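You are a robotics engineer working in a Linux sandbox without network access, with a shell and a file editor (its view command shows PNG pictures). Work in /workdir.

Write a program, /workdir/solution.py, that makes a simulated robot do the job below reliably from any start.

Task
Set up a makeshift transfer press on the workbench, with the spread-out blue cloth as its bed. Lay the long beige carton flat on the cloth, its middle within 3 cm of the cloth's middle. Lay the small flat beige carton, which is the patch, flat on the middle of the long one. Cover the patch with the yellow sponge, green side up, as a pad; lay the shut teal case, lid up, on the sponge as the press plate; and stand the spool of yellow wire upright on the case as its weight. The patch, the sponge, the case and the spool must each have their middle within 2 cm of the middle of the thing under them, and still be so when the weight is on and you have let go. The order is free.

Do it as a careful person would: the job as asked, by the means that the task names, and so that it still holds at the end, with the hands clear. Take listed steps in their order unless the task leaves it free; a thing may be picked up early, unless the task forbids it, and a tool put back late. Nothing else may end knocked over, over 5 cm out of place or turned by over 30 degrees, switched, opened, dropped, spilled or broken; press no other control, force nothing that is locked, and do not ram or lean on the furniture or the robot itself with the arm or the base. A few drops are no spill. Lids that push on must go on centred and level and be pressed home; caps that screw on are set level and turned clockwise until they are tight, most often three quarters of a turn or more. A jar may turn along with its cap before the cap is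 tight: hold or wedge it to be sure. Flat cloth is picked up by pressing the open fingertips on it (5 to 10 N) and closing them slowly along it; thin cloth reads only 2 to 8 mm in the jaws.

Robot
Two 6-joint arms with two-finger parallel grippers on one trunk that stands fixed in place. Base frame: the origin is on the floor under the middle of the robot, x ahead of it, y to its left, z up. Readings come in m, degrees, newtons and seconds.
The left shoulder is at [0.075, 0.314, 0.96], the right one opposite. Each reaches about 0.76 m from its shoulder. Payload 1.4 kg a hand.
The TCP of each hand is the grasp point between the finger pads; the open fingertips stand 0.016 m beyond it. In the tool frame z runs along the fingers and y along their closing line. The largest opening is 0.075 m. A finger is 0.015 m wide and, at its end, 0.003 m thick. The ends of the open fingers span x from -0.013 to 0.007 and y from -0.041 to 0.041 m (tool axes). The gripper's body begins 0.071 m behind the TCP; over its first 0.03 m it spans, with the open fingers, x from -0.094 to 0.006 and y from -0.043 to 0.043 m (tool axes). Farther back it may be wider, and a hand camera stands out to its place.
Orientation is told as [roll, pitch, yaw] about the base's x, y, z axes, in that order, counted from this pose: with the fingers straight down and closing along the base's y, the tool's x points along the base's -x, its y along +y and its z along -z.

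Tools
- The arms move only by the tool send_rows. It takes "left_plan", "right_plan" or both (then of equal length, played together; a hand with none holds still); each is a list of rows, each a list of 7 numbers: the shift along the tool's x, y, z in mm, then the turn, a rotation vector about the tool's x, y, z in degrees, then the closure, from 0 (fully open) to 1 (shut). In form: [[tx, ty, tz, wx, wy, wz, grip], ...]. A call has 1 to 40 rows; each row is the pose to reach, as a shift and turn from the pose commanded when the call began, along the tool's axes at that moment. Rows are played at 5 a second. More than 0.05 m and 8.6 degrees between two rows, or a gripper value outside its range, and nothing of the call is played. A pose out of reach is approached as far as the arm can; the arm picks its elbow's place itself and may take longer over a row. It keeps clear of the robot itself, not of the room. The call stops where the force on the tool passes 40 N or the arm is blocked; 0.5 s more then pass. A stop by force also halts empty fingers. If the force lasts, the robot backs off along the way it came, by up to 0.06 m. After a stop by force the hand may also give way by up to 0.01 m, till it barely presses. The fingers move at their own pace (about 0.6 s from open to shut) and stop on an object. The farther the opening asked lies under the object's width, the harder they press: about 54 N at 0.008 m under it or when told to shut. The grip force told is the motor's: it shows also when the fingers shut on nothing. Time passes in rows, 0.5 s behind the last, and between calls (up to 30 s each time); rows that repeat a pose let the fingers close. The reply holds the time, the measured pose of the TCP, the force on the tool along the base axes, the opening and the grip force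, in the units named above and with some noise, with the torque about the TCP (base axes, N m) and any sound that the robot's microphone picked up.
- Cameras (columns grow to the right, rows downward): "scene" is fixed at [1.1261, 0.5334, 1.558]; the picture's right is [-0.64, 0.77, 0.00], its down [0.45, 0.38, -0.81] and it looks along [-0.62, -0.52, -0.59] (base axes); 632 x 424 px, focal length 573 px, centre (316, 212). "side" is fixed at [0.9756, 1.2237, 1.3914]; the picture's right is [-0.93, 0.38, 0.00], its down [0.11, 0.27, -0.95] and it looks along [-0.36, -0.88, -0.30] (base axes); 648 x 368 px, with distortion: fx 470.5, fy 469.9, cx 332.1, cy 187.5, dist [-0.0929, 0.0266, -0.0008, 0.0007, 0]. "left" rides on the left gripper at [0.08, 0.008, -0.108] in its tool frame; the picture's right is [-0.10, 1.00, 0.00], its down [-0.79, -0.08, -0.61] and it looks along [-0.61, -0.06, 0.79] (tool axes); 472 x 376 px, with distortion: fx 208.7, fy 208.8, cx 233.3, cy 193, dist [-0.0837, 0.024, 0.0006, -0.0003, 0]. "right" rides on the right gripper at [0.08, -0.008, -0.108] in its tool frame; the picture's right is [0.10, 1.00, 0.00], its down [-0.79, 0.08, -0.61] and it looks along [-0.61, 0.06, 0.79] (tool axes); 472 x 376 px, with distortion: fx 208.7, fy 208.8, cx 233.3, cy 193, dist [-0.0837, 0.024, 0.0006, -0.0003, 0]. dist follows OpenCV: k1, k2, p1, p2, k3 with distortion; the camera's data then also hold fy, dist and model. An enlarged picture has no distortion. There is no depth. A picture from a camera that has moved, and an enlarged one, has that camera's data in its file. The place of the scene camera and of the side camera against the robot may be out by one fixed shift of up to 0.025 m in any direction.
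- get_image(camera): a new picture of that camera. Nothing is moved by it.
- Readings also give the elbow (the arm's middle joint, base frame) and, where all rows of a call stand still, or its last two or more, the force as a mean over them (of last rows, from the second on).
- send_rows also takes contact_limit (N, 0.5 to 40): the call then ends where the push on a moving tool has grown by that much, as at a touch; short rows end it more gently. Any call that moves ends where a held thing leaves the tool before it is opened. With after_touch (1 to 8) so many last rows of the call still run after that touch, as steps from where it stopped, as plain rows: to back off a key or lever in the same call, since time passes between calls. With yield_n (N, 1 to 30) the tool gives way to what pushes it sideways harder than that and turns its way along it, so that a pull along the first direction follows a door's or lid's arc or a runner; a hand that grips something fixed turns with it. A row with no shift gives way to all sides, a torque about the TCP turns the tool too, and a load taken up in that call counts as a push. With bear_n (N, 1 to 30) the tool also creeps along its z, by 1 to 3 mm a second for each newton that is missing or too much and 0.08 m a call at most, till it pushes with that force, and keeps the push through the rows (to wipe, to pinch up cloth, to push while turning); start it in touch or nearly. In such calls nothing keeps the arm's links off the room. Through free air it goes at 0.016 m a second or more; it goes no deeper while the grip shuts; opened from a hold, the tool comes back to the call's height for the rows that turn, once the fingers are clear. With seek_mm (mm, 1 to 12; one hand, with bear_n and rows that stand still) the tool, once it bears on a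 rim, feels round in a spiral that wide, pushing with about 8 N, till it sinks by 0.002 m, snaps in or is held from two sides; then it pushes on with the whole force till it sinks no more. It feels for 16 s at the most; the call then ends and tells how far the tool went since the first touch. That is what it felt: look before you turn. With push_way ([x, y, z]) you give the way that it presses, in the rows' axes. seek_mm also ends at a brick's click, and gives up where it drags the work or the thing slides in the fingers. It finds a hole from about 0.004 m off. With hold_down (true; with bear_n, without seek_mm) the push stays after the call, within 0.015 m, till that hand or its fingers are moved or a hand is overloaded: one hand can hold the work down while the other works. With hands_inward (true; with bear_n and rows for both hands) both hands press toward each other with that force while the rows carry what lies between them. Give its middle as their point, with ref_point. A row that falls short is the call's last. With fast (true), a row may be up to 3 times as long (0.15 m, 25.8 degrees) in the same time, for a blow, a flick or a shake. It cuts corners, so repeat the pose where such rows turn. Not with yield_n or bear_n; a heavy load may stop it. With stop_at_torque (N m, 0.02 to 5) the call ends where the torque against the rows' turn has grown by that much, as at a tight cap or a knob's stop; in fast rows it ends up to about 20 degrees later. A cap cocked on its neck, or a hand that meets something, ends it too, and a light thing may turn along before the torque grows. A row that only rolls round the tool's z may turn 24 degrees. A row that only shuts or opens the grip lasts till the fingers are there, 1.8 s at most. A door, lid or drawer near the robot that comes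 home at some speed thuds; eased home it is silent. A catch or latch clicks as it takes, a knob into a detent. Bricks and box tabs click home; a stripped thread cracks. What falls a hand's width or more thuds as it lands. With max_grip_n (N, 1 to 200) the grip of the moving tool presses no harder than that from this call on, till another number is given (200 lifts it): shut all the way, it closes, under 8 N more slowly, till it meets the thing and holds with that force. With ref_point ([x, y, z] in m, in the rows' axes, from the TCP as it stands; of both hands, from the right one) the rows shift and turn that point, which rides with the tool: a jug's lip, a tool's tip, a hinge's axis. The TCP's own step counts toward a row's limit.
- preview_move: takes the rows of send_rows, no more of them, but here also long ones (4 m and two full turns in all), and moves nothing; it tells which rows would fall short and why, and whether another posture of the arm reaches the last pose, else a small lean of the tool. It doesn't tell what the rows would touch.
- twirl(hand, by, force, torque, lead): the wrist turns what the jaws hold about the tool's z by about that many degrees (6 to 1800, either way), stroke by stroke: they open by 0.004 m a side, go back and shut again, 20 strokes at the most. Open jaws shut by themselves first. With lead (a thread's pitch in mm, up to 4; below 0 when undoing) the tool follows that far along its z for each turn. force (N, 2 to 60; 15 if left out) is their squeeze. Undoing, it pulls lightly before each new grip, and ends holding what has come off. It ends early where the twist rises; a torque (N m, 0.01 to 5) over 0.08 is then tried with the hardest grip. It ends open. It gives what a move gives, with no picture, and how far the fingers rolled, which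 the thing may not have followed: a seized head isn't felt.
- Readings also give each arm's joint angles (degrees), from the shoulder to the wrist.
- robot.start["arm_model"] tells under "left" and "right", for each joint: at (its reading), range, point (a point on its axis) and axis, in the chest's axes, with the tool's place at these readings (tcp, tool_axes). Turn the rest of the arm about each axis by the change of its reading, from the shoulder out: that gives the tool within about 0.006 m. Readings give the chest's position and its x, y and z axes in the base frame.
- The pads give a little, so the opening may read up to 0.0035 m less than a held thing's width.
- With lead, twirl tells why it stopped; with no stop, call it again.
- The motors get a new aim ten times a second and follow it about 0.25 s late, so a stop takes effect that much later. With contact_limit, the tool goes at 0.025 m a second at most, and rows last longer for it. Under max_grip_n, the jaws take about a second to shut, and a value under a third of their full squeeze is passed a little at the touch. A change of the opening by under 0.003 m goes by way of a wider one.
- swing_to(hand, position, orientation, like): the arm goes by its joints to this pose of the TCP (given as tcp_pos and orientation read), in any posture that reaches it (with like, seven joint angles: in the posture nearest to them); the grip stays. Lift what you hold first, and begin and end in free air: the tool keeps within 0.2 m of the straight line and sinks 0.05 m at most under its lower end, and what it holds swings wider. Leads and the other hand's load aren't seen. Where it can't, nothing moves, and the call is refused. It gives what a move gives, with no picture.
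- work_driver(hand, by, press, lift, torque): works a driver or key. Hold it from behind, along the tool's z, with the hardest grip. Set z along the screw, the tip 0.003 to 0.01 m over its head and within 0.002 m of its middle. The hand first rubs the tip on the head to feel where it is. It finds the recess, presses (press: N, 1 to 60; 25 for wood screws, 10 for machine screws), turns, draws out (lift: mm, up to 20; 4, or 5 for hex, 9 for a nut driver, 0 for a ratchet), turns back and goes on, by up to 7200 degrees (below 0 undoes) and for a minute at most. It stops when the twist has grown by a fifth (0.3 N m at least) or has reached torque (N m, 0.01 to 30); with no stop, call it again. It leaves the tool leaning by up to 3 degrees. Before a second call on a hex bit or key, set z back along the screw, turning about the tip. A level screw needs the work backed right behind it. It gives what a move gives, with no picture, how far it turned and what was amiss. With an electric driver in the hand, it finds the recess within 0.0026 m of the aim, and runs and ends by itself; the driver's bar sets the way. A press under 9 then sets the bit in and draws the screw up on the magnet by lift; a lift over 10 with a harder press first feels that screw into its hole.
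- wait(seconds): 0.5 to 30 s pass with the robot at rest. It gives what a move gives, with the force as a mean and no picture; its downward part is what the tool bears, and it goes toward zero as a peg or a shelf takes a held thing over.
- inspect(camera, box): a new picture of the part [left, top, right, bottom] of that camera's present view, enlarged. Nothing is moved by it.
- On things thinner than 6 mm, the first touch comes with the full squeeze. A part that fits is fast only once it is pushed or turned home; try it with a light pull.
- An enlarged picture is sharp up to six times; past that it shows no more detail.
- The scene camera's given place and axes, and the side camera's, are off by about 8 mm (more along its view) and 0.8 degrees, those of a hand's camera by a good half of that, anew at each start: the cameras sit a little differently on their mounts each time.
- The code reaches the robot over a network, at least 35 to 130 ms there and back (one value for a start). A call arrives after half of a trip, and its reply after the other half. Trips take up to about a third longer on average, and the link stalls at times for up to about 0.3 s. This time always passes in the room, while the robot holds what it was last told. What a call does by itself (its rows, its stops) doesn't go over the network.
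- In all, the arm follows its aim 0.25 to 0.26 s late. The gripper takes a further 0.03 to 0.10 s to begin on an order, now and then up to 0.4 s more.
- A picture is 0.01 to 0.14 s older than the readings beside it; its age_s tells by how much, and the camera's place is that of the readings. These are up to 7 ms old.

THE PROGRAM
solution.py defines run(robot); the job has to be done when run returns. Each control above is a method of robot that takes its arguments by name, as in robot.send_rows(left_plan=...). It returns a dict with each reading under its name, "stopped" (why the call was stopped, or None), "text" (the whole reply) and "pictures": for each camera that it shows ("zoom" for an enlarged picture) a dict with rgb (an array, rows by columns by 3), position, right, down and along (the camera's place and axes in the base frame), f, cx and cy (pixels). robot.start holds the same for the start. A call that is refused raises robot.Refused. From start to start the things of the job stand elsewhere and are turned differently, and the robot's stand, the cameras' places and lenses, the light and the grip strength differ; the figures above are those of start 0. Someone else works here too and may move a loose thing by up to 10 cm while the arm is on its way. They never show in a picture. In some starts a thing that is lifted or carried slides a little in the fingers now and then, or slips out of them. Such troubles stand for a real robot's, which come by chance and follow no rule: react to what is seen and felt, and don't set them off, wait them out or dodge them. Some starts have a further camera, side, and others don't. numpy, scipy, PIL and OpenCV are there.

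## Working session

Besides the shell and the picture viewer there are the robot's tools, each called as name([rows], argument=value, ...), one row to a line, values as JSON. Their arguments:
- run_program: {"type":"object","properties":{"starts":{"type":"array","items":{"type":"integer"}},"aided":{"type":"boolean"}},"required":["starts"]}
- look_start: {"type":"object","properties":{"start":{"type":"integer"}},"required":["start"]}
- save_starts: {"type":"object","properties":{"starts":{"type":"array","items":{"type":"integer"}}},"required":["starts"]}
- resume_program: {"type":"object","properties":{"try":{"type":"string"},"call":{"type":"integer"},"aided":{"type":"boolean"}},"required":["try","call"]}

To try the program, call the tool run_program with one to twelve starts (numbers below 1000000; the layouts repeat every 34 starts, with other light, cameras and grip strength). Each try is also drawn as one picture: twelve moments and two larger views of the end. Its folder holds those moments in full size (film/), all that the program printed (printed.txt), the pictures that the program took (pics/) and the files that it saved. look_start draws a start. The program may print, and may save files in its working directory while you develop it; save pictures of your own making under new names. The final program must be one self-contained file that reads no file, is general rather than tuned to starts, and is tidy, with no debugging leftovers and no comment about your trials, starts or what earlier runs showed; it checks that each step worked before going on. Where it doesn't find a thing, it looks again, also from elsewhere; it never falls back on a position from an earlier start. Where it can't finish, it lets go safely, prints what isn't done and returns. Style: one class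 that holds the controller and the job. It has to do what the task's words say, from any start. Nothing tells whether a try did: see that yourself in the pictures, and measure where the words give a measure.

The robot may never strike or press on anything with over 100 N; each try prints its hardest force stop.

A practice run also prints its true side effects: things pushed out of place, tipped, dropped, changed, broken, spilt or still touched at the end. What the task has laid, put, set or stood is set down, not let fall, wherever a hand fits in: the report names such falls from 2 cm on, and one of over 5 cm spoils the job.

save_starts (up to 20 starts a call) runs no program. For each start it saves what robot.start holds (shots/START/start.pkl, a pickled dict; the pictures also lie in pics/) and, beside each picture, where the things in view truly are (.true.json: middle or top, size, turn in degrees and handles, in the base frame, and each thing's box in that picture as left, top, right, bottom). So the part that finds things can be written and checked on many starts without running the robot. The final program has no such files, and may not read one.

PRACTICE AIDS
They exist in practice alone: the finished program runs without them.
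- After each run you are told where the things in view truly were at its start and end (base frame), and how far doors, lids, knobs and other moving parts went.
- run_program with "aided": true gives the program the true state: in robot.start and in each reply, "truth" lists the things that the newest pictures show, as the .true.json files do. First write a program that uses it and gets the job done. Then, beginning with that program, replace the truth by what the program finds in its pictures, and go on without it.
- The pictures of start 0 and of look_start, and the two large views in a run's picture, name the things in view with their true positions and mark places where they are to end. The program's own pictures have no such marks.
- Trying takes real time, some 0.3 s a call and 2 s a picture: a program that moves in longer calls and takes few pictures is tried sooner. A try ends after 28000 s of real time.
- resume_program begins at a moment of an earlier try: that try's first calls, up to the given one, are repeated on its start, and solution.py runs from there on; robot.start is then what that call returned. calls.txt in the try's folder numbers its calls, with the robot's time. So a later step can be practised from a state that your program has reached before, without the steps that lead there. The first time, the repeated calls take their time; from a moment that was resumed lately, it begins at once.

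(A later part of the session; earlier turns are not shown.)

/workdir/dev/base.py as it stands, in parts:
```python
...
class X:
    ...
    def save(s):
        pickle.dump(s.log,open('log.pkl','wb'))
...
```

run_program(starts=[449,450,451,452,453,454,455,456,457,458,459,460])

```text
start 449: the program ran to its end; ended at 305 s after 189 calls; force stops 0; side effects: none; picture: runs/075_start449/film.png
truly, at the start (base frame, m): test leads carton middle [0.667, 0.19, 0.908], turned 90.0 degrees; microfibre cloth middle [0.524, -0.069, 0.903], its own corners [[0.704, -0.224, 0.903], [0.677, 0.099, 0.904], [0.355, 0.079, 0.903], [0.381, -0.243, 0.905]], 100% lying open; bits carton middle [0.5, 0.195, 0.906], turned 152.0 degrees; sponge middle [0.576, -0.392, 0.916]; teal bit case middle [0.427, 0.155, 0.908], turned 90.0 degrees; small yellow wire spool middle [0.649, -0.3, 0.92], turned -113.0 degrees; bit case lid middle [0.427, 0.155, 0.921], turned 90.0 degrees
truly, at the end (base frame, m): test leads carton middle [0.527, -0.07, 0.913], turned 53.0 degrees; microfibre cloth middle [0.525, -0.07, 0.903], its own corners [[0.705, -0.224, 0.903], [0.678, 0.098, 0.904], [0.356, 0.078, 0.903], [0.383, -0.243, 0.905]], 100% lying open; bits carton middle [0.531, -0.069, 0.927], turned 118.0 degrees; sponge middle [0.532, -0.067, 0.948]; teal bit case middle [0.533, -0.07, 0.972], turned 53.0 degrees; small yellow wire spool middle [0.535, -0.067, 1.01], turned -80.0 degrees; bit case lid middle [0.533, -0.07, 0.985], turned 53.0 degrees
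truly, parts that move: right steel bench drawer slides from 0 (shut) to 415 (open) mm: 0 at the start, 0 to 0 on the way, 0 at the end
Looking again: the spool is not where it was
The press is set up.

start 450: the program ran to its end; ended at 281 s after 176 calls; force stops 0; side effects: none; picture: runs/075_start450/film.png
truly, at the start (base frame, m): test leads carton middle [0.671, 0.162, 0.908], turned 90.0 degrees; microfibre cloth middle [0.474, -0.069, 0.903], its own corners [[0.654, -0.224, 0.903], [0.627, 0.099, 0.904], [0.305, 0.079, 0.903], [0.331, -0.243, 0.905]], 100% lying open; bits carton middle [0.511, 0.136, 0.906], turned -115.0 degrees; sponge middle [0.445, -0.386, 0.916]; teal bit case middle [0.419, 0.155, 0.908], turned 90.0 degrees; small yellow wire spool middle [0.575, -0.285, 0.92], turned -149.0 degrees; bit case lid middle [0.419, 0.155, 0.921], turned 90.0 degrees
truly, at the end (base frame, m): test leads carton middle [0.474, -0.07, 0.913], turned 46.0 degrees; microfibre cloth middle [0.474, -0.069, 0.903], its own corners [[0.654, -0.224, 0.903], [0.627, 0.099, 0.904], [0.305, 0.079, 0.903], [0.331, -0.243, 0.905]], 100% lying open; bits carton middle [0.474, -0.07, 0.927], turned -133.0 degrees; sponge middle [0.475, -0.068, 0.948]; teal bit case middle [0.473, -0.072, 0.972], turned 47.0 degrees; small yellow wire spool middle [0.474, -0.07, 1.01], turned -113.0 degrees; bit case lid middle [0.473, -0.072, 0.985], turned 47.0 degrees
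truly, parts that move: right steel bench drawer slides from 0 (shut) to 415 (open) mm: 0 at the start, 0 to 0 on the way, 0 at the end
The press is set up.

start 451: the program ran to its end; ended at 305 s after 170 calls; force stops 0; side effects: none; picture: runs/075_start451/film.png
truly, at the start (base frame, m): test leads carton middle [0.758, -0.146, 0.908], turned 90.0 degrees; microfibre cloth middle [0.474, -0.369, 0.903], its own corners [[0.654, -0.524, 0.903], [0.627, -0.201, 0.904], [0.305, -0.221, 0.903], [0.331, -0.543, 0.905]], 100% lying open; bits carton middle [0.543, -0.17, 0.906], turned -28.0 degrees; sponge middle [0.503, -0.675, 0.916]; teal bit case middle [0.447, -0.145, 0.908], turned 90.0 degrees; small yellow wire spool middle [0.662, -0.707, 0.92], turned 59.0 degrees; bit case lid middle [0.447, -0.145, 0.921], turned 90.0 degrees
truly, at the end (base frame, m): test leads carton middle [0.481, -0.367, 0.913], turned 88.0 degrees; microfibre cloth middle [0.474, -0.369, 0.903], its own corners [[0.654, -0.524, 0.903], [0.627, -0.201, 0.904], [0.305, -0.221, 0.903], [0.331, -0.543, 0.905]], 100% lying open; bits carton middle [0.483, -0.366, 0.927], turned -97.0 degrees; sponge middle [0.485, -0.363, 0.948]; teal bit case middle [0.49, -0.365, 0.972], turned 84.0 degrees; small yellow wire spool middle [0.485, -0.363, 1.01], turned 80.0 degrees; bit case lid middle [0.49, -0.365, 0.985], turned 84.0 degrees
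truly, parts that move: right steel bench drawer slides from 0 (shut) to 415 (open) mm: 0 at the start, 0 to 0 on the way, 0 at the end
The press is set up.

start 452: the program ran to its end; ended at 386 s after 222 calls; force stops 0; side effects: none; picture: runs/075_start452/film.png
truly, at the start (base frame, m): test leads carton middle [0.825, 0.184, 0.908], turned 90.0 degrees; microfibre cloth middle [0.574, -0.069, 0.903], its own corners [[0.754, -0.224, 0.903], [0.727, 0.099, 0.904], [0.405, 0.079, 0.903], [0.431, -0.243, 0.905]], 100% lying open; bits carton middle [0.683, 0.195, 0.906], turned 78.0 degrees; sponge middle [0.515, -0.321, 0.916]; teal bit case middle [0.576, 0.155, 0.908], turned 90.0 degrees; small yellow wire spool middle [0.82, -0.225, 0.92], turned -174.0 degrees; bit case lid middle [0.576, 0.155, 0.921], turned 90.0 degrees
truly, at the end (base frame, m): test leads carton middle [0.582, -0.059, 0.913], turned 58.0 degrees; microfibre cloth middle [0.574, -0.069, 0.903], its own corners [[0.751, -0.223, 0.904], [0.727, 0.099, 0.904], [0.405, 0.079, 0.903], [0.431, -0.243, 0.905]], 100% lying open; bits carton middle [0.584, -0.059, 0.927], turned 27.0 degrees; sponge middle [0.586, -0.056, 0.948]; teal bit case middle [0.585, -0.061, 0.972], turned 56.0 degrees; small yellow wire spool middle [0.581, -0.058, 1.01], turned -155.0 degrees; bit case lid middle [0.585, -0.061, 0.985], turned 56.0 degrees
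truly, parts that move: right steel bench drawer slides from 0 (shut) to 415 (open) mm: 0 at the start, 0 to 0 on the way, 0 at the end
The press is set up.

start 453: the program ran to its end; ended at 258 s after 165 calls; force stops 0; side effects: none; picture: runs/075_start453/film.png
truly, at the start (base frame, m): test leads carton middle [0.668, 0.135, 0.908], turned 90.0 degrees; microfibre cloth middle [0.474, -0.069, 0.903], its own corners [[0.654, -0.224, 0.903], [0.627, 0.099, 0.904], [0.305, 0.079, 0.903], [0.331, -0.243, 0.905]], 100% lying open; bits carton middle [0.536, 0.132, 0.906], turned 45.0 degrees; sponge middle [0.414, -0.314, 0.916]; teal bit case middle [0.453, 0.155, 0.908], turned 90.0 degrees; small yellow wire spool middle [0.75, -0.354, 0.92], turned -23.0 degrees; bit case lid middle [0.453, 0.155, 0.921], turned 90.0 degrees
truly, at the end (base frame, m): test leads carton middle [0.475, -0.068, 0.913], turned 46.0 degrees; microfibre cloth middle [0.474, -0.069, 0.903], its own corners [[0.654, -0.224, 0.903], [0.627, 0.099, 0.904], [0.305, 0.079, 0.903], [0.331, -0.243, 0.905]], 100% lying open; bits carton middle [0.474, -0.068, 0.927], turned 47.0 degrees; sponge middle [0.475, -0.066, 0.948]; teal bit case middle [0.474, -0.069, 0.972], turned 47.0 degrees; small yellow wire spool middle [0.474, -0.068, 1.01], turned 12.0 degrees; bit case lid middle [0.474, -0.069, 0.985], turned 47.0 degrees
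truly, parts that move: right steel bench drawer slides from 0 (shut) to 415 (open) mm: 0 at the start, 0 to 0 on the way, 0 at the end
The press is set up.

start 454: the program ran to its end; ended at 252 s after 155 calls; force stops 0; side effects: none; picture: runs/075_start454/film.png
truly, at the start (base frame, m): test leads carton middle [0.671, 0.139, 0.908], turned 90.0 degrees; microfibre cloth middle [0.474, -0.069, 0.903], its own corners [[0.654, -0.224, 0.903], [0.627, 0.099, 0.904], [0.305, 0.079, 0.903], [0.331, -0.243, 0.905]], 100% lying open; bits carton middle [0.532, 0.129, 0.906], turned 163.0 degrees; sponge middle [0.381, -0.353, 0.916]; teal bit case middle [0.438, 0.155, 0.908], turned 90.0 degrees; small yellow wire spool middle [0.69, -0.316, 0.92], turned -95.0 degrees; bit case lid middle [0.438, 0.155, 0.921], turned 90.0 degrees; right steel bench drawer middle [0.721, 0.016, 0.778], slid to 0.0 (shut 0.0, open 0.415)
truly, at the end (base frame, m): test leads carton middle [0.48, -0.073, 0.913], turned 47.0 degrees; microfibre cloth middle [0.475, -0.069, 0.903], its own corners [[0.654, -0.223, 0.903], [0.628, 0.099, 0.904], [0.306, 0.08, 0.903], [0.331, -0.243, 0.905]], 100% lying open; bits carton middle [0.481, -0.074, 0.927], turned 137.0 degrees; sponge middle [0.479, -0.071, 0.948]; teal bit case middle [0.479, -0.072, 0.972], turned 48.0 degrees; small yellow wire spool middle [0.479, -0.067, 1.01], turned -69.0 degrees; bit case lid middle [0.479, -0.071, 0.985], turned 48.0 degrees
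truly, parts that move: right steel bench drawer slides from 0 (shut) to 415 (open) mm: 0 at the start, 0 to 0 on the way, 0 at the end
The press is set up.

start 455: the program ran to its end; ended at 282 s after 172 calls; force stops 0; side effects: none; picture: runs/075_start455/film.png
truly, at the start (base frame, m): test leads carton middle [0.694, 0.196, 0.908], turned 90.0 degrees; microfibre cloth middle [0.574, -0.069, 0.903], its own corners [[0.754, -0.224, 0.903], [0.727, 0.099, 0.904], [0.405, 0.079, 0.903], [0.431, -0.243, 0.905]], 100% lying open; bits carton middle [0.572, 0.138, 0.906], turned 141.0 degrees; sponge middle [0.51, -0.316, 0.916]; teal bit case middle [0.484, 0.155, 0.908], turned 90.0 degrees; small yellow wire spool middle [0.708, -0.325, 0.92], turned -30.0 degrees; bit case lid middle [0.484, 0.155, 0.921], turned 90.0 degrees
truly, at the end (base frame, m): test leads carton middle [0.576, -0.067, 0.913], turned 58.0 degrees; microfibre cloth middle [0.574, -0.069, 0.903], its own corners [[0.754, -0.224, 0.903], [0.727, 0.099, 0.904], [0.405, 0.079, 0.903], [0.431, -0.243, 0.905]], 100% lying open; bits carton middle [0.577, -0.068, 0.927], turned 146.0 degrees; sponge middle [0.579, -0.064, 0.948]; teal bit case middle [0.581, -0.069, 0.972], turned 56.0 degrees; small yellow wire spool middle [0.582, -0.066, 1.01], turned -1.0 degrees; bit case lid middle [0.581, -0.069, 0.985], turned 56.0 degrees
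truly, parts that move: right steel bench drawer slides from 0 (shut) to 415 (open) mm: 0 at the start, 0 to 0 on the way, 0 at the end
Looking again: the long carton slipped out of the fingers
The press is set up.

start 456: the program ran to its end; ended at 297 s after 190 calls; force stops 0; side effects: none; picture: runs/075_start456/film.png
truly, at the start (base frame, m): test leads carton middle [0.769, 0.167, 0.908], turned 90.0 degrees; microfibre cloth middle [0.474, -0.069, 0.903], its own corners [[0.654, -0.224, 0.903], [0.627, 0.099, 0.904], [0.305, 0.079, 0.903], [0.331, -0.243, 0.905]], 100% lying open; bits carton middle [0.519, 0.129, 0.906], turned -43.0 degrees; sponge middle [0.381, -0.292, 0.916]; teal bit case middle [0.414, 0.155, 0.908], turned 90.0 degrees; small yellow wire spool middle [0.679, -0.322, 0.92], turned 134.0 degrees; bit case lid middle [0.414, 0.155, 0.921], turned 90.0 degrees
truly, at the end (base frame, m): test leads carton middle [0.471, -0.074, 0.913], turned 52.0 degrees; microfibre cloth middle [0.474, -0.069, 0.903], its own corners [[0.654, -0.224, 0.903], [0.627, 0.099, 0.904], [0.305, 0.079, 0.903], [0.331, -0.243, 0.905]], 100% lying open; bits carton middle [0.476, -0.074, 0.927], turned -61.0 degrees; sponge middle [0.477, -0.073, 0.948]; teal bit case middle [0.478, -0.072, 0.972], turned 52.0 degrees; small yellow wire spool middle [0.479, -0.072, 1.01], turned 166.0 degrees; bit case lid middle [0.478, -0.072, 0.985], turned 52.0 degrees
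truly, parts that move: right steel bench drawer slides from 0 (shut) to 415 (open) mm: 0 at the start, 0 to 0 on the way, 0 at the end
Looking again: the long carton slipped out of the fingers
The press is set up.

start 457: the program ran to its end; ended at 408 s after 237 calls; force stops 0; side effects: none; picture: runs/075_start457/film.png
truly, at the start (base frame, m): test leads carton middle [0.806, 0.189, 0.908], turned 90.0 degrees; microfibre cloth middle [0.524, -0.069, 0.903], its own corners [[0.704, -0.224, 0.903], [0.677, 0.099, 0.904], [0.355, 0.079, 0.903], [0.381, -0.243, 0.905]], 100% lying open; bits carton middle [0.57, 0.187, 0.906], turned -77.0 degrees; sponge middle [0.445, -0.384, 0.916]; teal bit case middle [0.497, 0.155, 0.908], turned 90.0 degrees; small yellow wire spool middle [0.647, -0.394, 0.92], turned -23.0 degrees; bit case lid middle [0.497, 0.155, 0.921], turned 90.0 degrees
truly, at the end (base frame, m): test leads carton middle [0.517, -0.067, 0.913], turned 51.0 degrees; microfibre cloth middle [0.515, -0.072, 0.903], its own corners [[0.698, -0.22, 0.903], [0.664, 0.099, 0.904], [0.343, 0.067, 0.903], [0.377, -0.249, 0.905]], 100% lying open; bits carton middle [0.515, -0.069, 0.927], turned -129.0 degrees; sponge middle [0.517, -0.068, 0.948]; teal bit case middle [0.52, -0.072, 0.972], turned 50.0 degrees; small yellow wire spool middle [0.517, -0.069, 1.01], turned 28.0 degrees; bit case lid middle [0.52, -0.072, 0.985], turned 50.0 degrees
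truly, parts that move: right steel bench drawer slides from 0 (shut) to 415 (open) mm: 0 at the start, 0 to 0 on the way, 0 at the end
Looking again: the spool is not where it was
The press is set up.

start 458: the program ran to its end; ended at 278 s after 178 calls; force stops 0; side effects: none; picture: runs/075_start458/film.png
truly, at the start (base frame, m): test leads carton middle [0.646, 0.146, 0.908], turned 90.0 degrees; microfibre cloth middle [0.474, -0.069, 0.903], its own corners [[0.654, -0.224, 0.903], [0.627, 0.099, 0.904], [0.305, 0.079, 0.903], [0.331, -0.243, 0.905]], 100% lying open; bits carton middle [0.507, 0.185, 0.906], turned 156.0 degrees; sponge middle [0.495, -0.405, 0.916]; teal bit case middle [0.39, 0.155, 0.908], turned 90.0 degrees; small yellow wire spool middle [0.467, -0.283, 0.92], turned 125.0 degrees; bit case lid middle [0.39, 0.155, 0.921], turned 90.0 degrees; right steel bench drawer middle [0.721, 0.016, 0.778], slid to 0.0 (shut 0.0, open 0.415)
truly, at the end (base frame, m): test leads carton middle [0.476, -0.066, 0.913], turned 50.0 degrees; microfibre cloth middle [0.474, -0.069, 0.903], its own corners [[0.654, -0.224, 0.903], [0.627, 0.099, 0.904], [0.305, 0.079, 0.903], [0.331, -0.243, 0.905]], 100% lying open; bits carton middle [0.475, -0.067, 0.927], turned 140.0 degrees; sponge middle [0.476, -0.065, 0.948]; teal bit case middle [0.476, -0.067, 0.972], turned 50.0 degrees; small yellow wire spool middle [0.479, -0.063, 1.01], turned 155.0 degrees; bit case lid middle [0.476, -0.067, 0.985], turned 50.0 degrees
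truly, parts that move: right steel bench drawer slides from 0 (shut) to 415 (open) mm: 0 at the start, 0 to 0 on the way, 0 at the end
The press is set up.

start 459: the program ran to its end; ended at 290 s after 179 calls; force stops 0; side effects: none; picture: runs/075_start459/film.png
truly, at the start (base frame, m): test leads carton middle [0.705, 0.19, 0.908], turned 90.0 degrees; microfibre cloth middle [0.574, -0.069, 0.903], its own corners [[0.754, -0.224, 0.903], [0.727, 0.099, 0.904], [0.405, 0.079, 0.903], [0.431, -0.243, 0.905]], 100% lying open; bits carton middle [0.551, 0.149, 0.906], turned -137.0 degrees; sponge middle [0.611, -0.372, 0.916]; teal bit case middle [0.478, 0.155, 0.908], turned 90.0 degrees; small yellow wire spool middle [0.737, -0.387, 0.92], turned 163.0 degrees; bit case lid middle [0.478, 0.155, 0.921], turned 90.0 degrees
truly, at the end (base frame, m): test leads carton middle [0.579, -0.066, 0.913], turned 57.0 degrees; microfibre cloth middle [0.574, -0.069, 0.903], its own corners [[0.754, -0.224, 0.903], [0.727, 0.099, 0.904], [0.405, 0.079, 0.903], [0.431, -0.243, 0.905]], 100% lying open; bits carton middle [0.579, -0.065, 0.927], turned -124.0 degrees; sponge middle [0.58, -0.064, 0.948]; teal bit case middle [0.58, -0.068, 0.972], turned 55.0 degrees; small yellow wire spool middle [0.577, -0.066, 1.01], turned -163.0 degrees; bit case lid middle [0.58, -0.068, 0.985], turned 55.0 degrees
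truly, parts that move: right steel bench drawer slides from 0 (shut) to 415 (open) mm: 0 at the start, 0 to 0 on the way, 0 at the end
Looking again: the long carton is not where it was
The press is set up.

start 460: the program ran to its end; ended at 338 s after 186 calls; force stops 0; side effects: none; picture: runs/075_start460/film.png
truly, at the start (base frame, m): test leads carton middle [0.818, 0.137, 0.908], turned 90.0 degrees; microfibre cloth middle [0.524, -0.119, 0.903], its own corners [[0.704, -0.274, 0.903], [0.677, 0.049, 0.904], [0.355, 0.029, 0.903], [0.381, -0.293, 0.905]], 100% lying open; bits carton middle [0.596, 0.093, 0.906], turned -142.0 degrees; sponge middle [0.579, -0.439, 0.916]; teal bit case middle [0.485, 0.105, 0.908], turned 90.0 degrees; small yellow wire spool middle [0.711, -0.432, 0.92], turned 88.0 degrees; bit case lid middle [0.485, 0.105, 0.921], turned 90.0 degrees
truly, at the end (base frame, m): test leads carton middle [0.524, -0.114, 0.913], turned 51.0 degrees; microfibre cloth middle [0.524, -0.119, 0.903], its own corners [[0.704, -0.274, 0.903], [0.677, 0.049, 0.904], [0.355, 0.029, 0.903], [0.381, -0.293, 0.905]], 100% lying open; bits carton middle [0.522, -0.109, 0.927], turned -129.0 degrees; sponge middle [0.521, -0.102, 0.948]; teal bit case middle [0.522, -0.105, 0.972], turned 121.0 degrees; small yellow wire spool middle [0.522, -0.106, 1.01], turned 136.0 degrees; bit case lid middle [0.522, -0.105, 0.985], turned 121.0 degrees
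truly, parts that move: right steel bench drawer slides from 0 (shut) to 415 (open) mm: 0 at the start, 0 to 0 on the way, 0 at the end
The press is set up.
```

```bash
cd /workdir/dev; cmp final_075.py ../solution.py && echo "solution.py = final_075"; for s in 449 460; do cmp ../runs/075_start$s/solution.py ../solution.py && echo "run $s used it"; done; ls ../runs | tail -13; ls ../runs/075_start449 ../runs/075_start449/film
python - <<'E'
import numpy as np
# cloth, long, patch, sponge, case, spool: true end places as reported by the run
D={449:[(.525,-.07),(.527,-.07),(.531,-.069),(.532,-.067),(.533,-.07),(.535,-.067)],
450:[(.474,-.069),(.474,-.07),(.474,-.07),(.475,-.068),(.473,-.072),(.474,-.07)],
451:[(.474,-.369),(.481,-.367),(.483,-.366),(.485,-.363),(.49,-.365),(.485,-.363)],
452:[(.574,-.069),(.582,-.059),(.584,-.059),(.586,-.056),(.585,-.061),(.581,-.058)],
453:[(.474,-.069),(.475,-.068),(.474,-.068),(.475,-.066),(.474,-.069),(.474,-.068)],
454:[(.475,-.069),(.48,-.073),(.481,-.074),(.479,-.071),(.479,-.072),(.479,-.067)],
455:[(.574,-.069),(.576,-.067),(.577,-.068),(.579,-.064),(.581,-.069),(.582,-.066)],
456:[(.474,-.069),(.471,-.074),(.476,-.074),(.477,-.073),(.478,-.072),(.479,-.072)],
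457:[(.515,-.072),(.517,-.067),(.515,-.069),(.517,-.068),(.52,-.072),(.517,-.069)],
458:[(.474,-.069),(.476,-.066),(.475,-.067),(.476,-.065),(.476,-.067),(.479,-.063)],
459:[(.574,-.069),(.579,-.066),(.579,-.065),(.58,-.064),(.58,-.068),(.577,-.066)],
460:[(.524,-.119),(.524,-.114),(.522,-.109),(.521,-.102),(.522,-.105),(.522,-.106)]}
M=np.array([np.linalg.norm(np.diff(np.array(v),axis=0),axis=1)*1000 for v in D.values()])
for s,m in zip(D,M): print(s,m.round(0))
print('max',M.max(0).round(1))
from PIL import Image, ImageDraw
S=Image.new('RGB',(4*400,3*260))
for i,s in enumerate(D):
    im=Image.open(f'/workdir/runs/075_start{s}/film.png').convert('RGB'); w,h=im.size
    t=im.crop((3*w//4,400,w,600)).resize((400,250),Image.LANCZOS); ImageDraw.Draw(t).text((340,4),str(s),fill=(255,255,0))
    S.paste(t,((i%4)*400,(i//4)*260))
S.save('/workdir/dev/ends075.png')
E
```

```text
solution.py = final_075
run 449 used it
run 460 used it
074_start2089
075_start449
075_start450
075_start451
075_start452
075_start453
075_start454
075_start455
075_start456
075_start457
075_start458
075_start459
075_start460
../runs/075_start449:
calls.txt
film
film.png
pics
printed.txt
solution.py

../runs/075_start449/film:
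00_0s.png
01_26s.png
02_47s.png
03_72s.png
04_83s.png
05_110s.png
06_130s.png
07_161s.png
08_195s.png
09_242s.png
10_262s.png
11_305s.png
449 [2. 4. 2. 3. 4.]
450 [1. 0. 2. 4. 2.]
451 [7. 2. 4. 5. 5.]
452 [13.  2.  4.  5.  5.]
453 [1. 1. 2. 3. 1.]
454 [6. 1. 4. 1. 5.]
455 [3. 1. 4. 5. 3.]
456 [6. 5. 1. 1. 1.]
457 [5. 3. 2. 5. 4.]
458 [4. 1. 2. 2. 5.]
459 [6. 1. 1. 4. 4.]
460 [5. 5. 7. 3. 1.]
max [12.8  5.4  7.1  5.4  5.4]
```

View /workdir/dev/ends075.png

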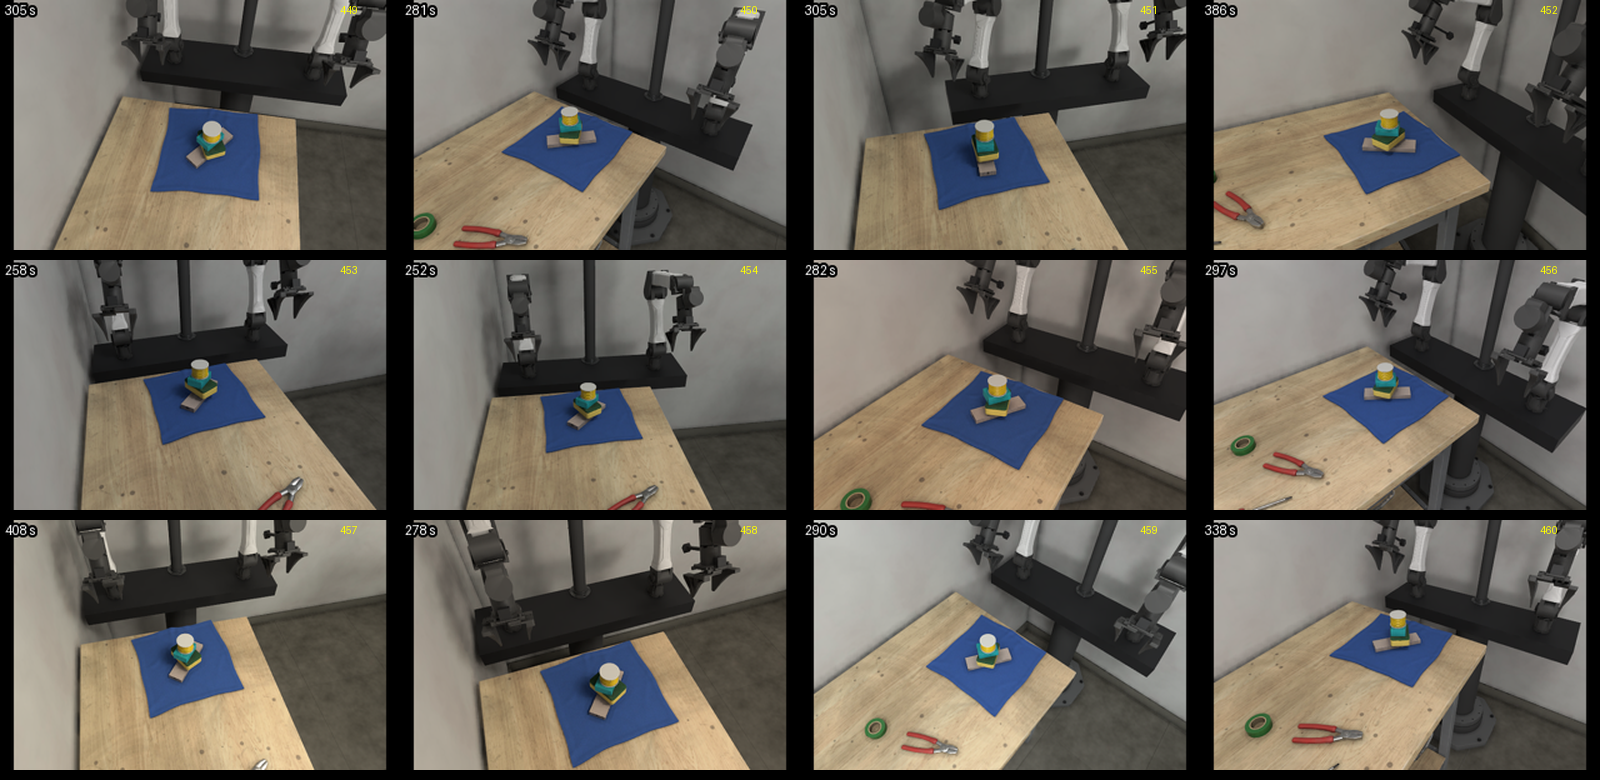

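View /workdir/runs/075_start457/film.png

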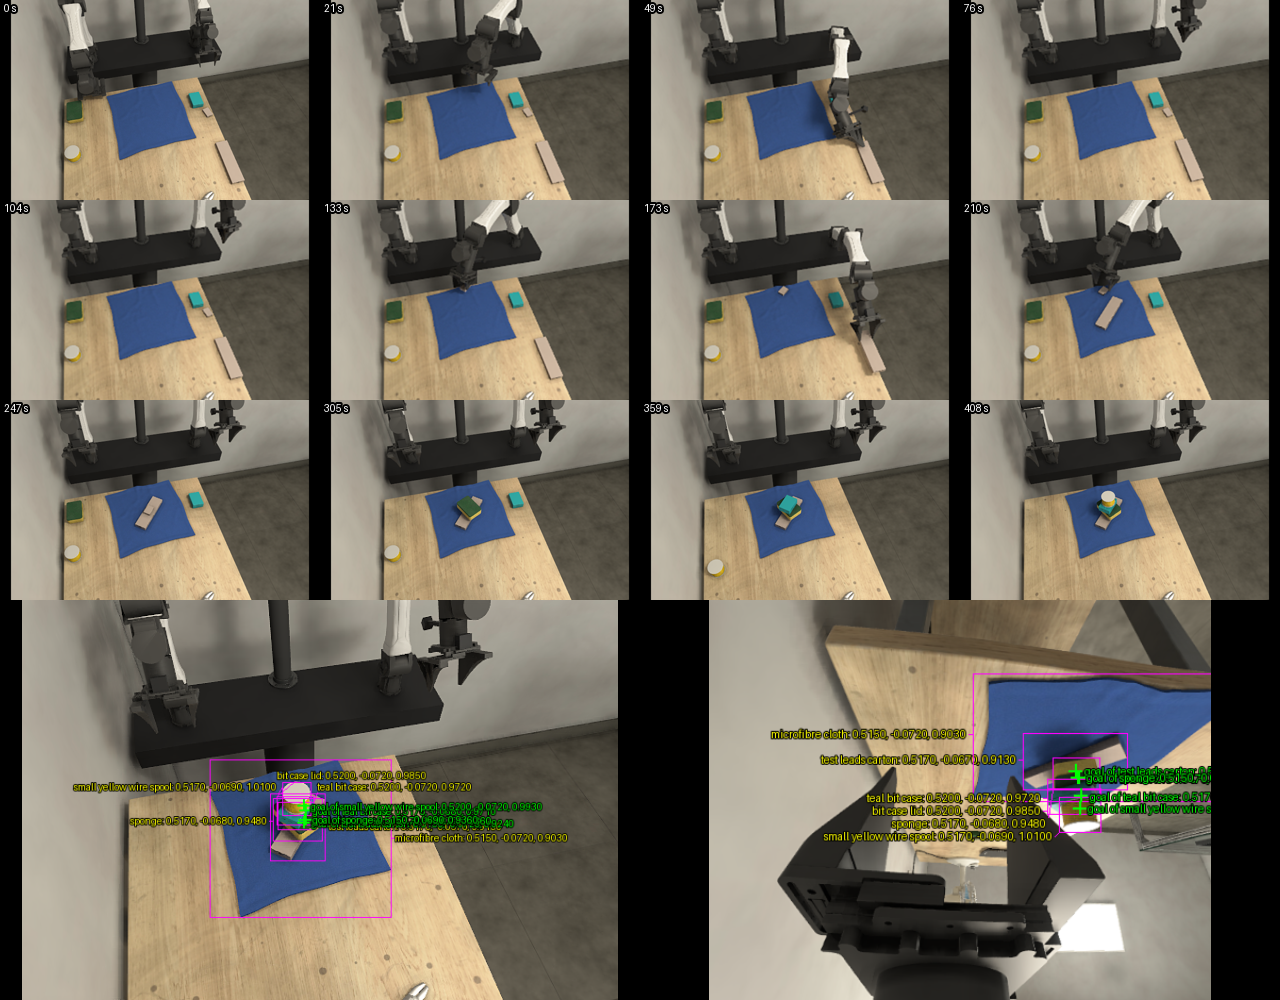

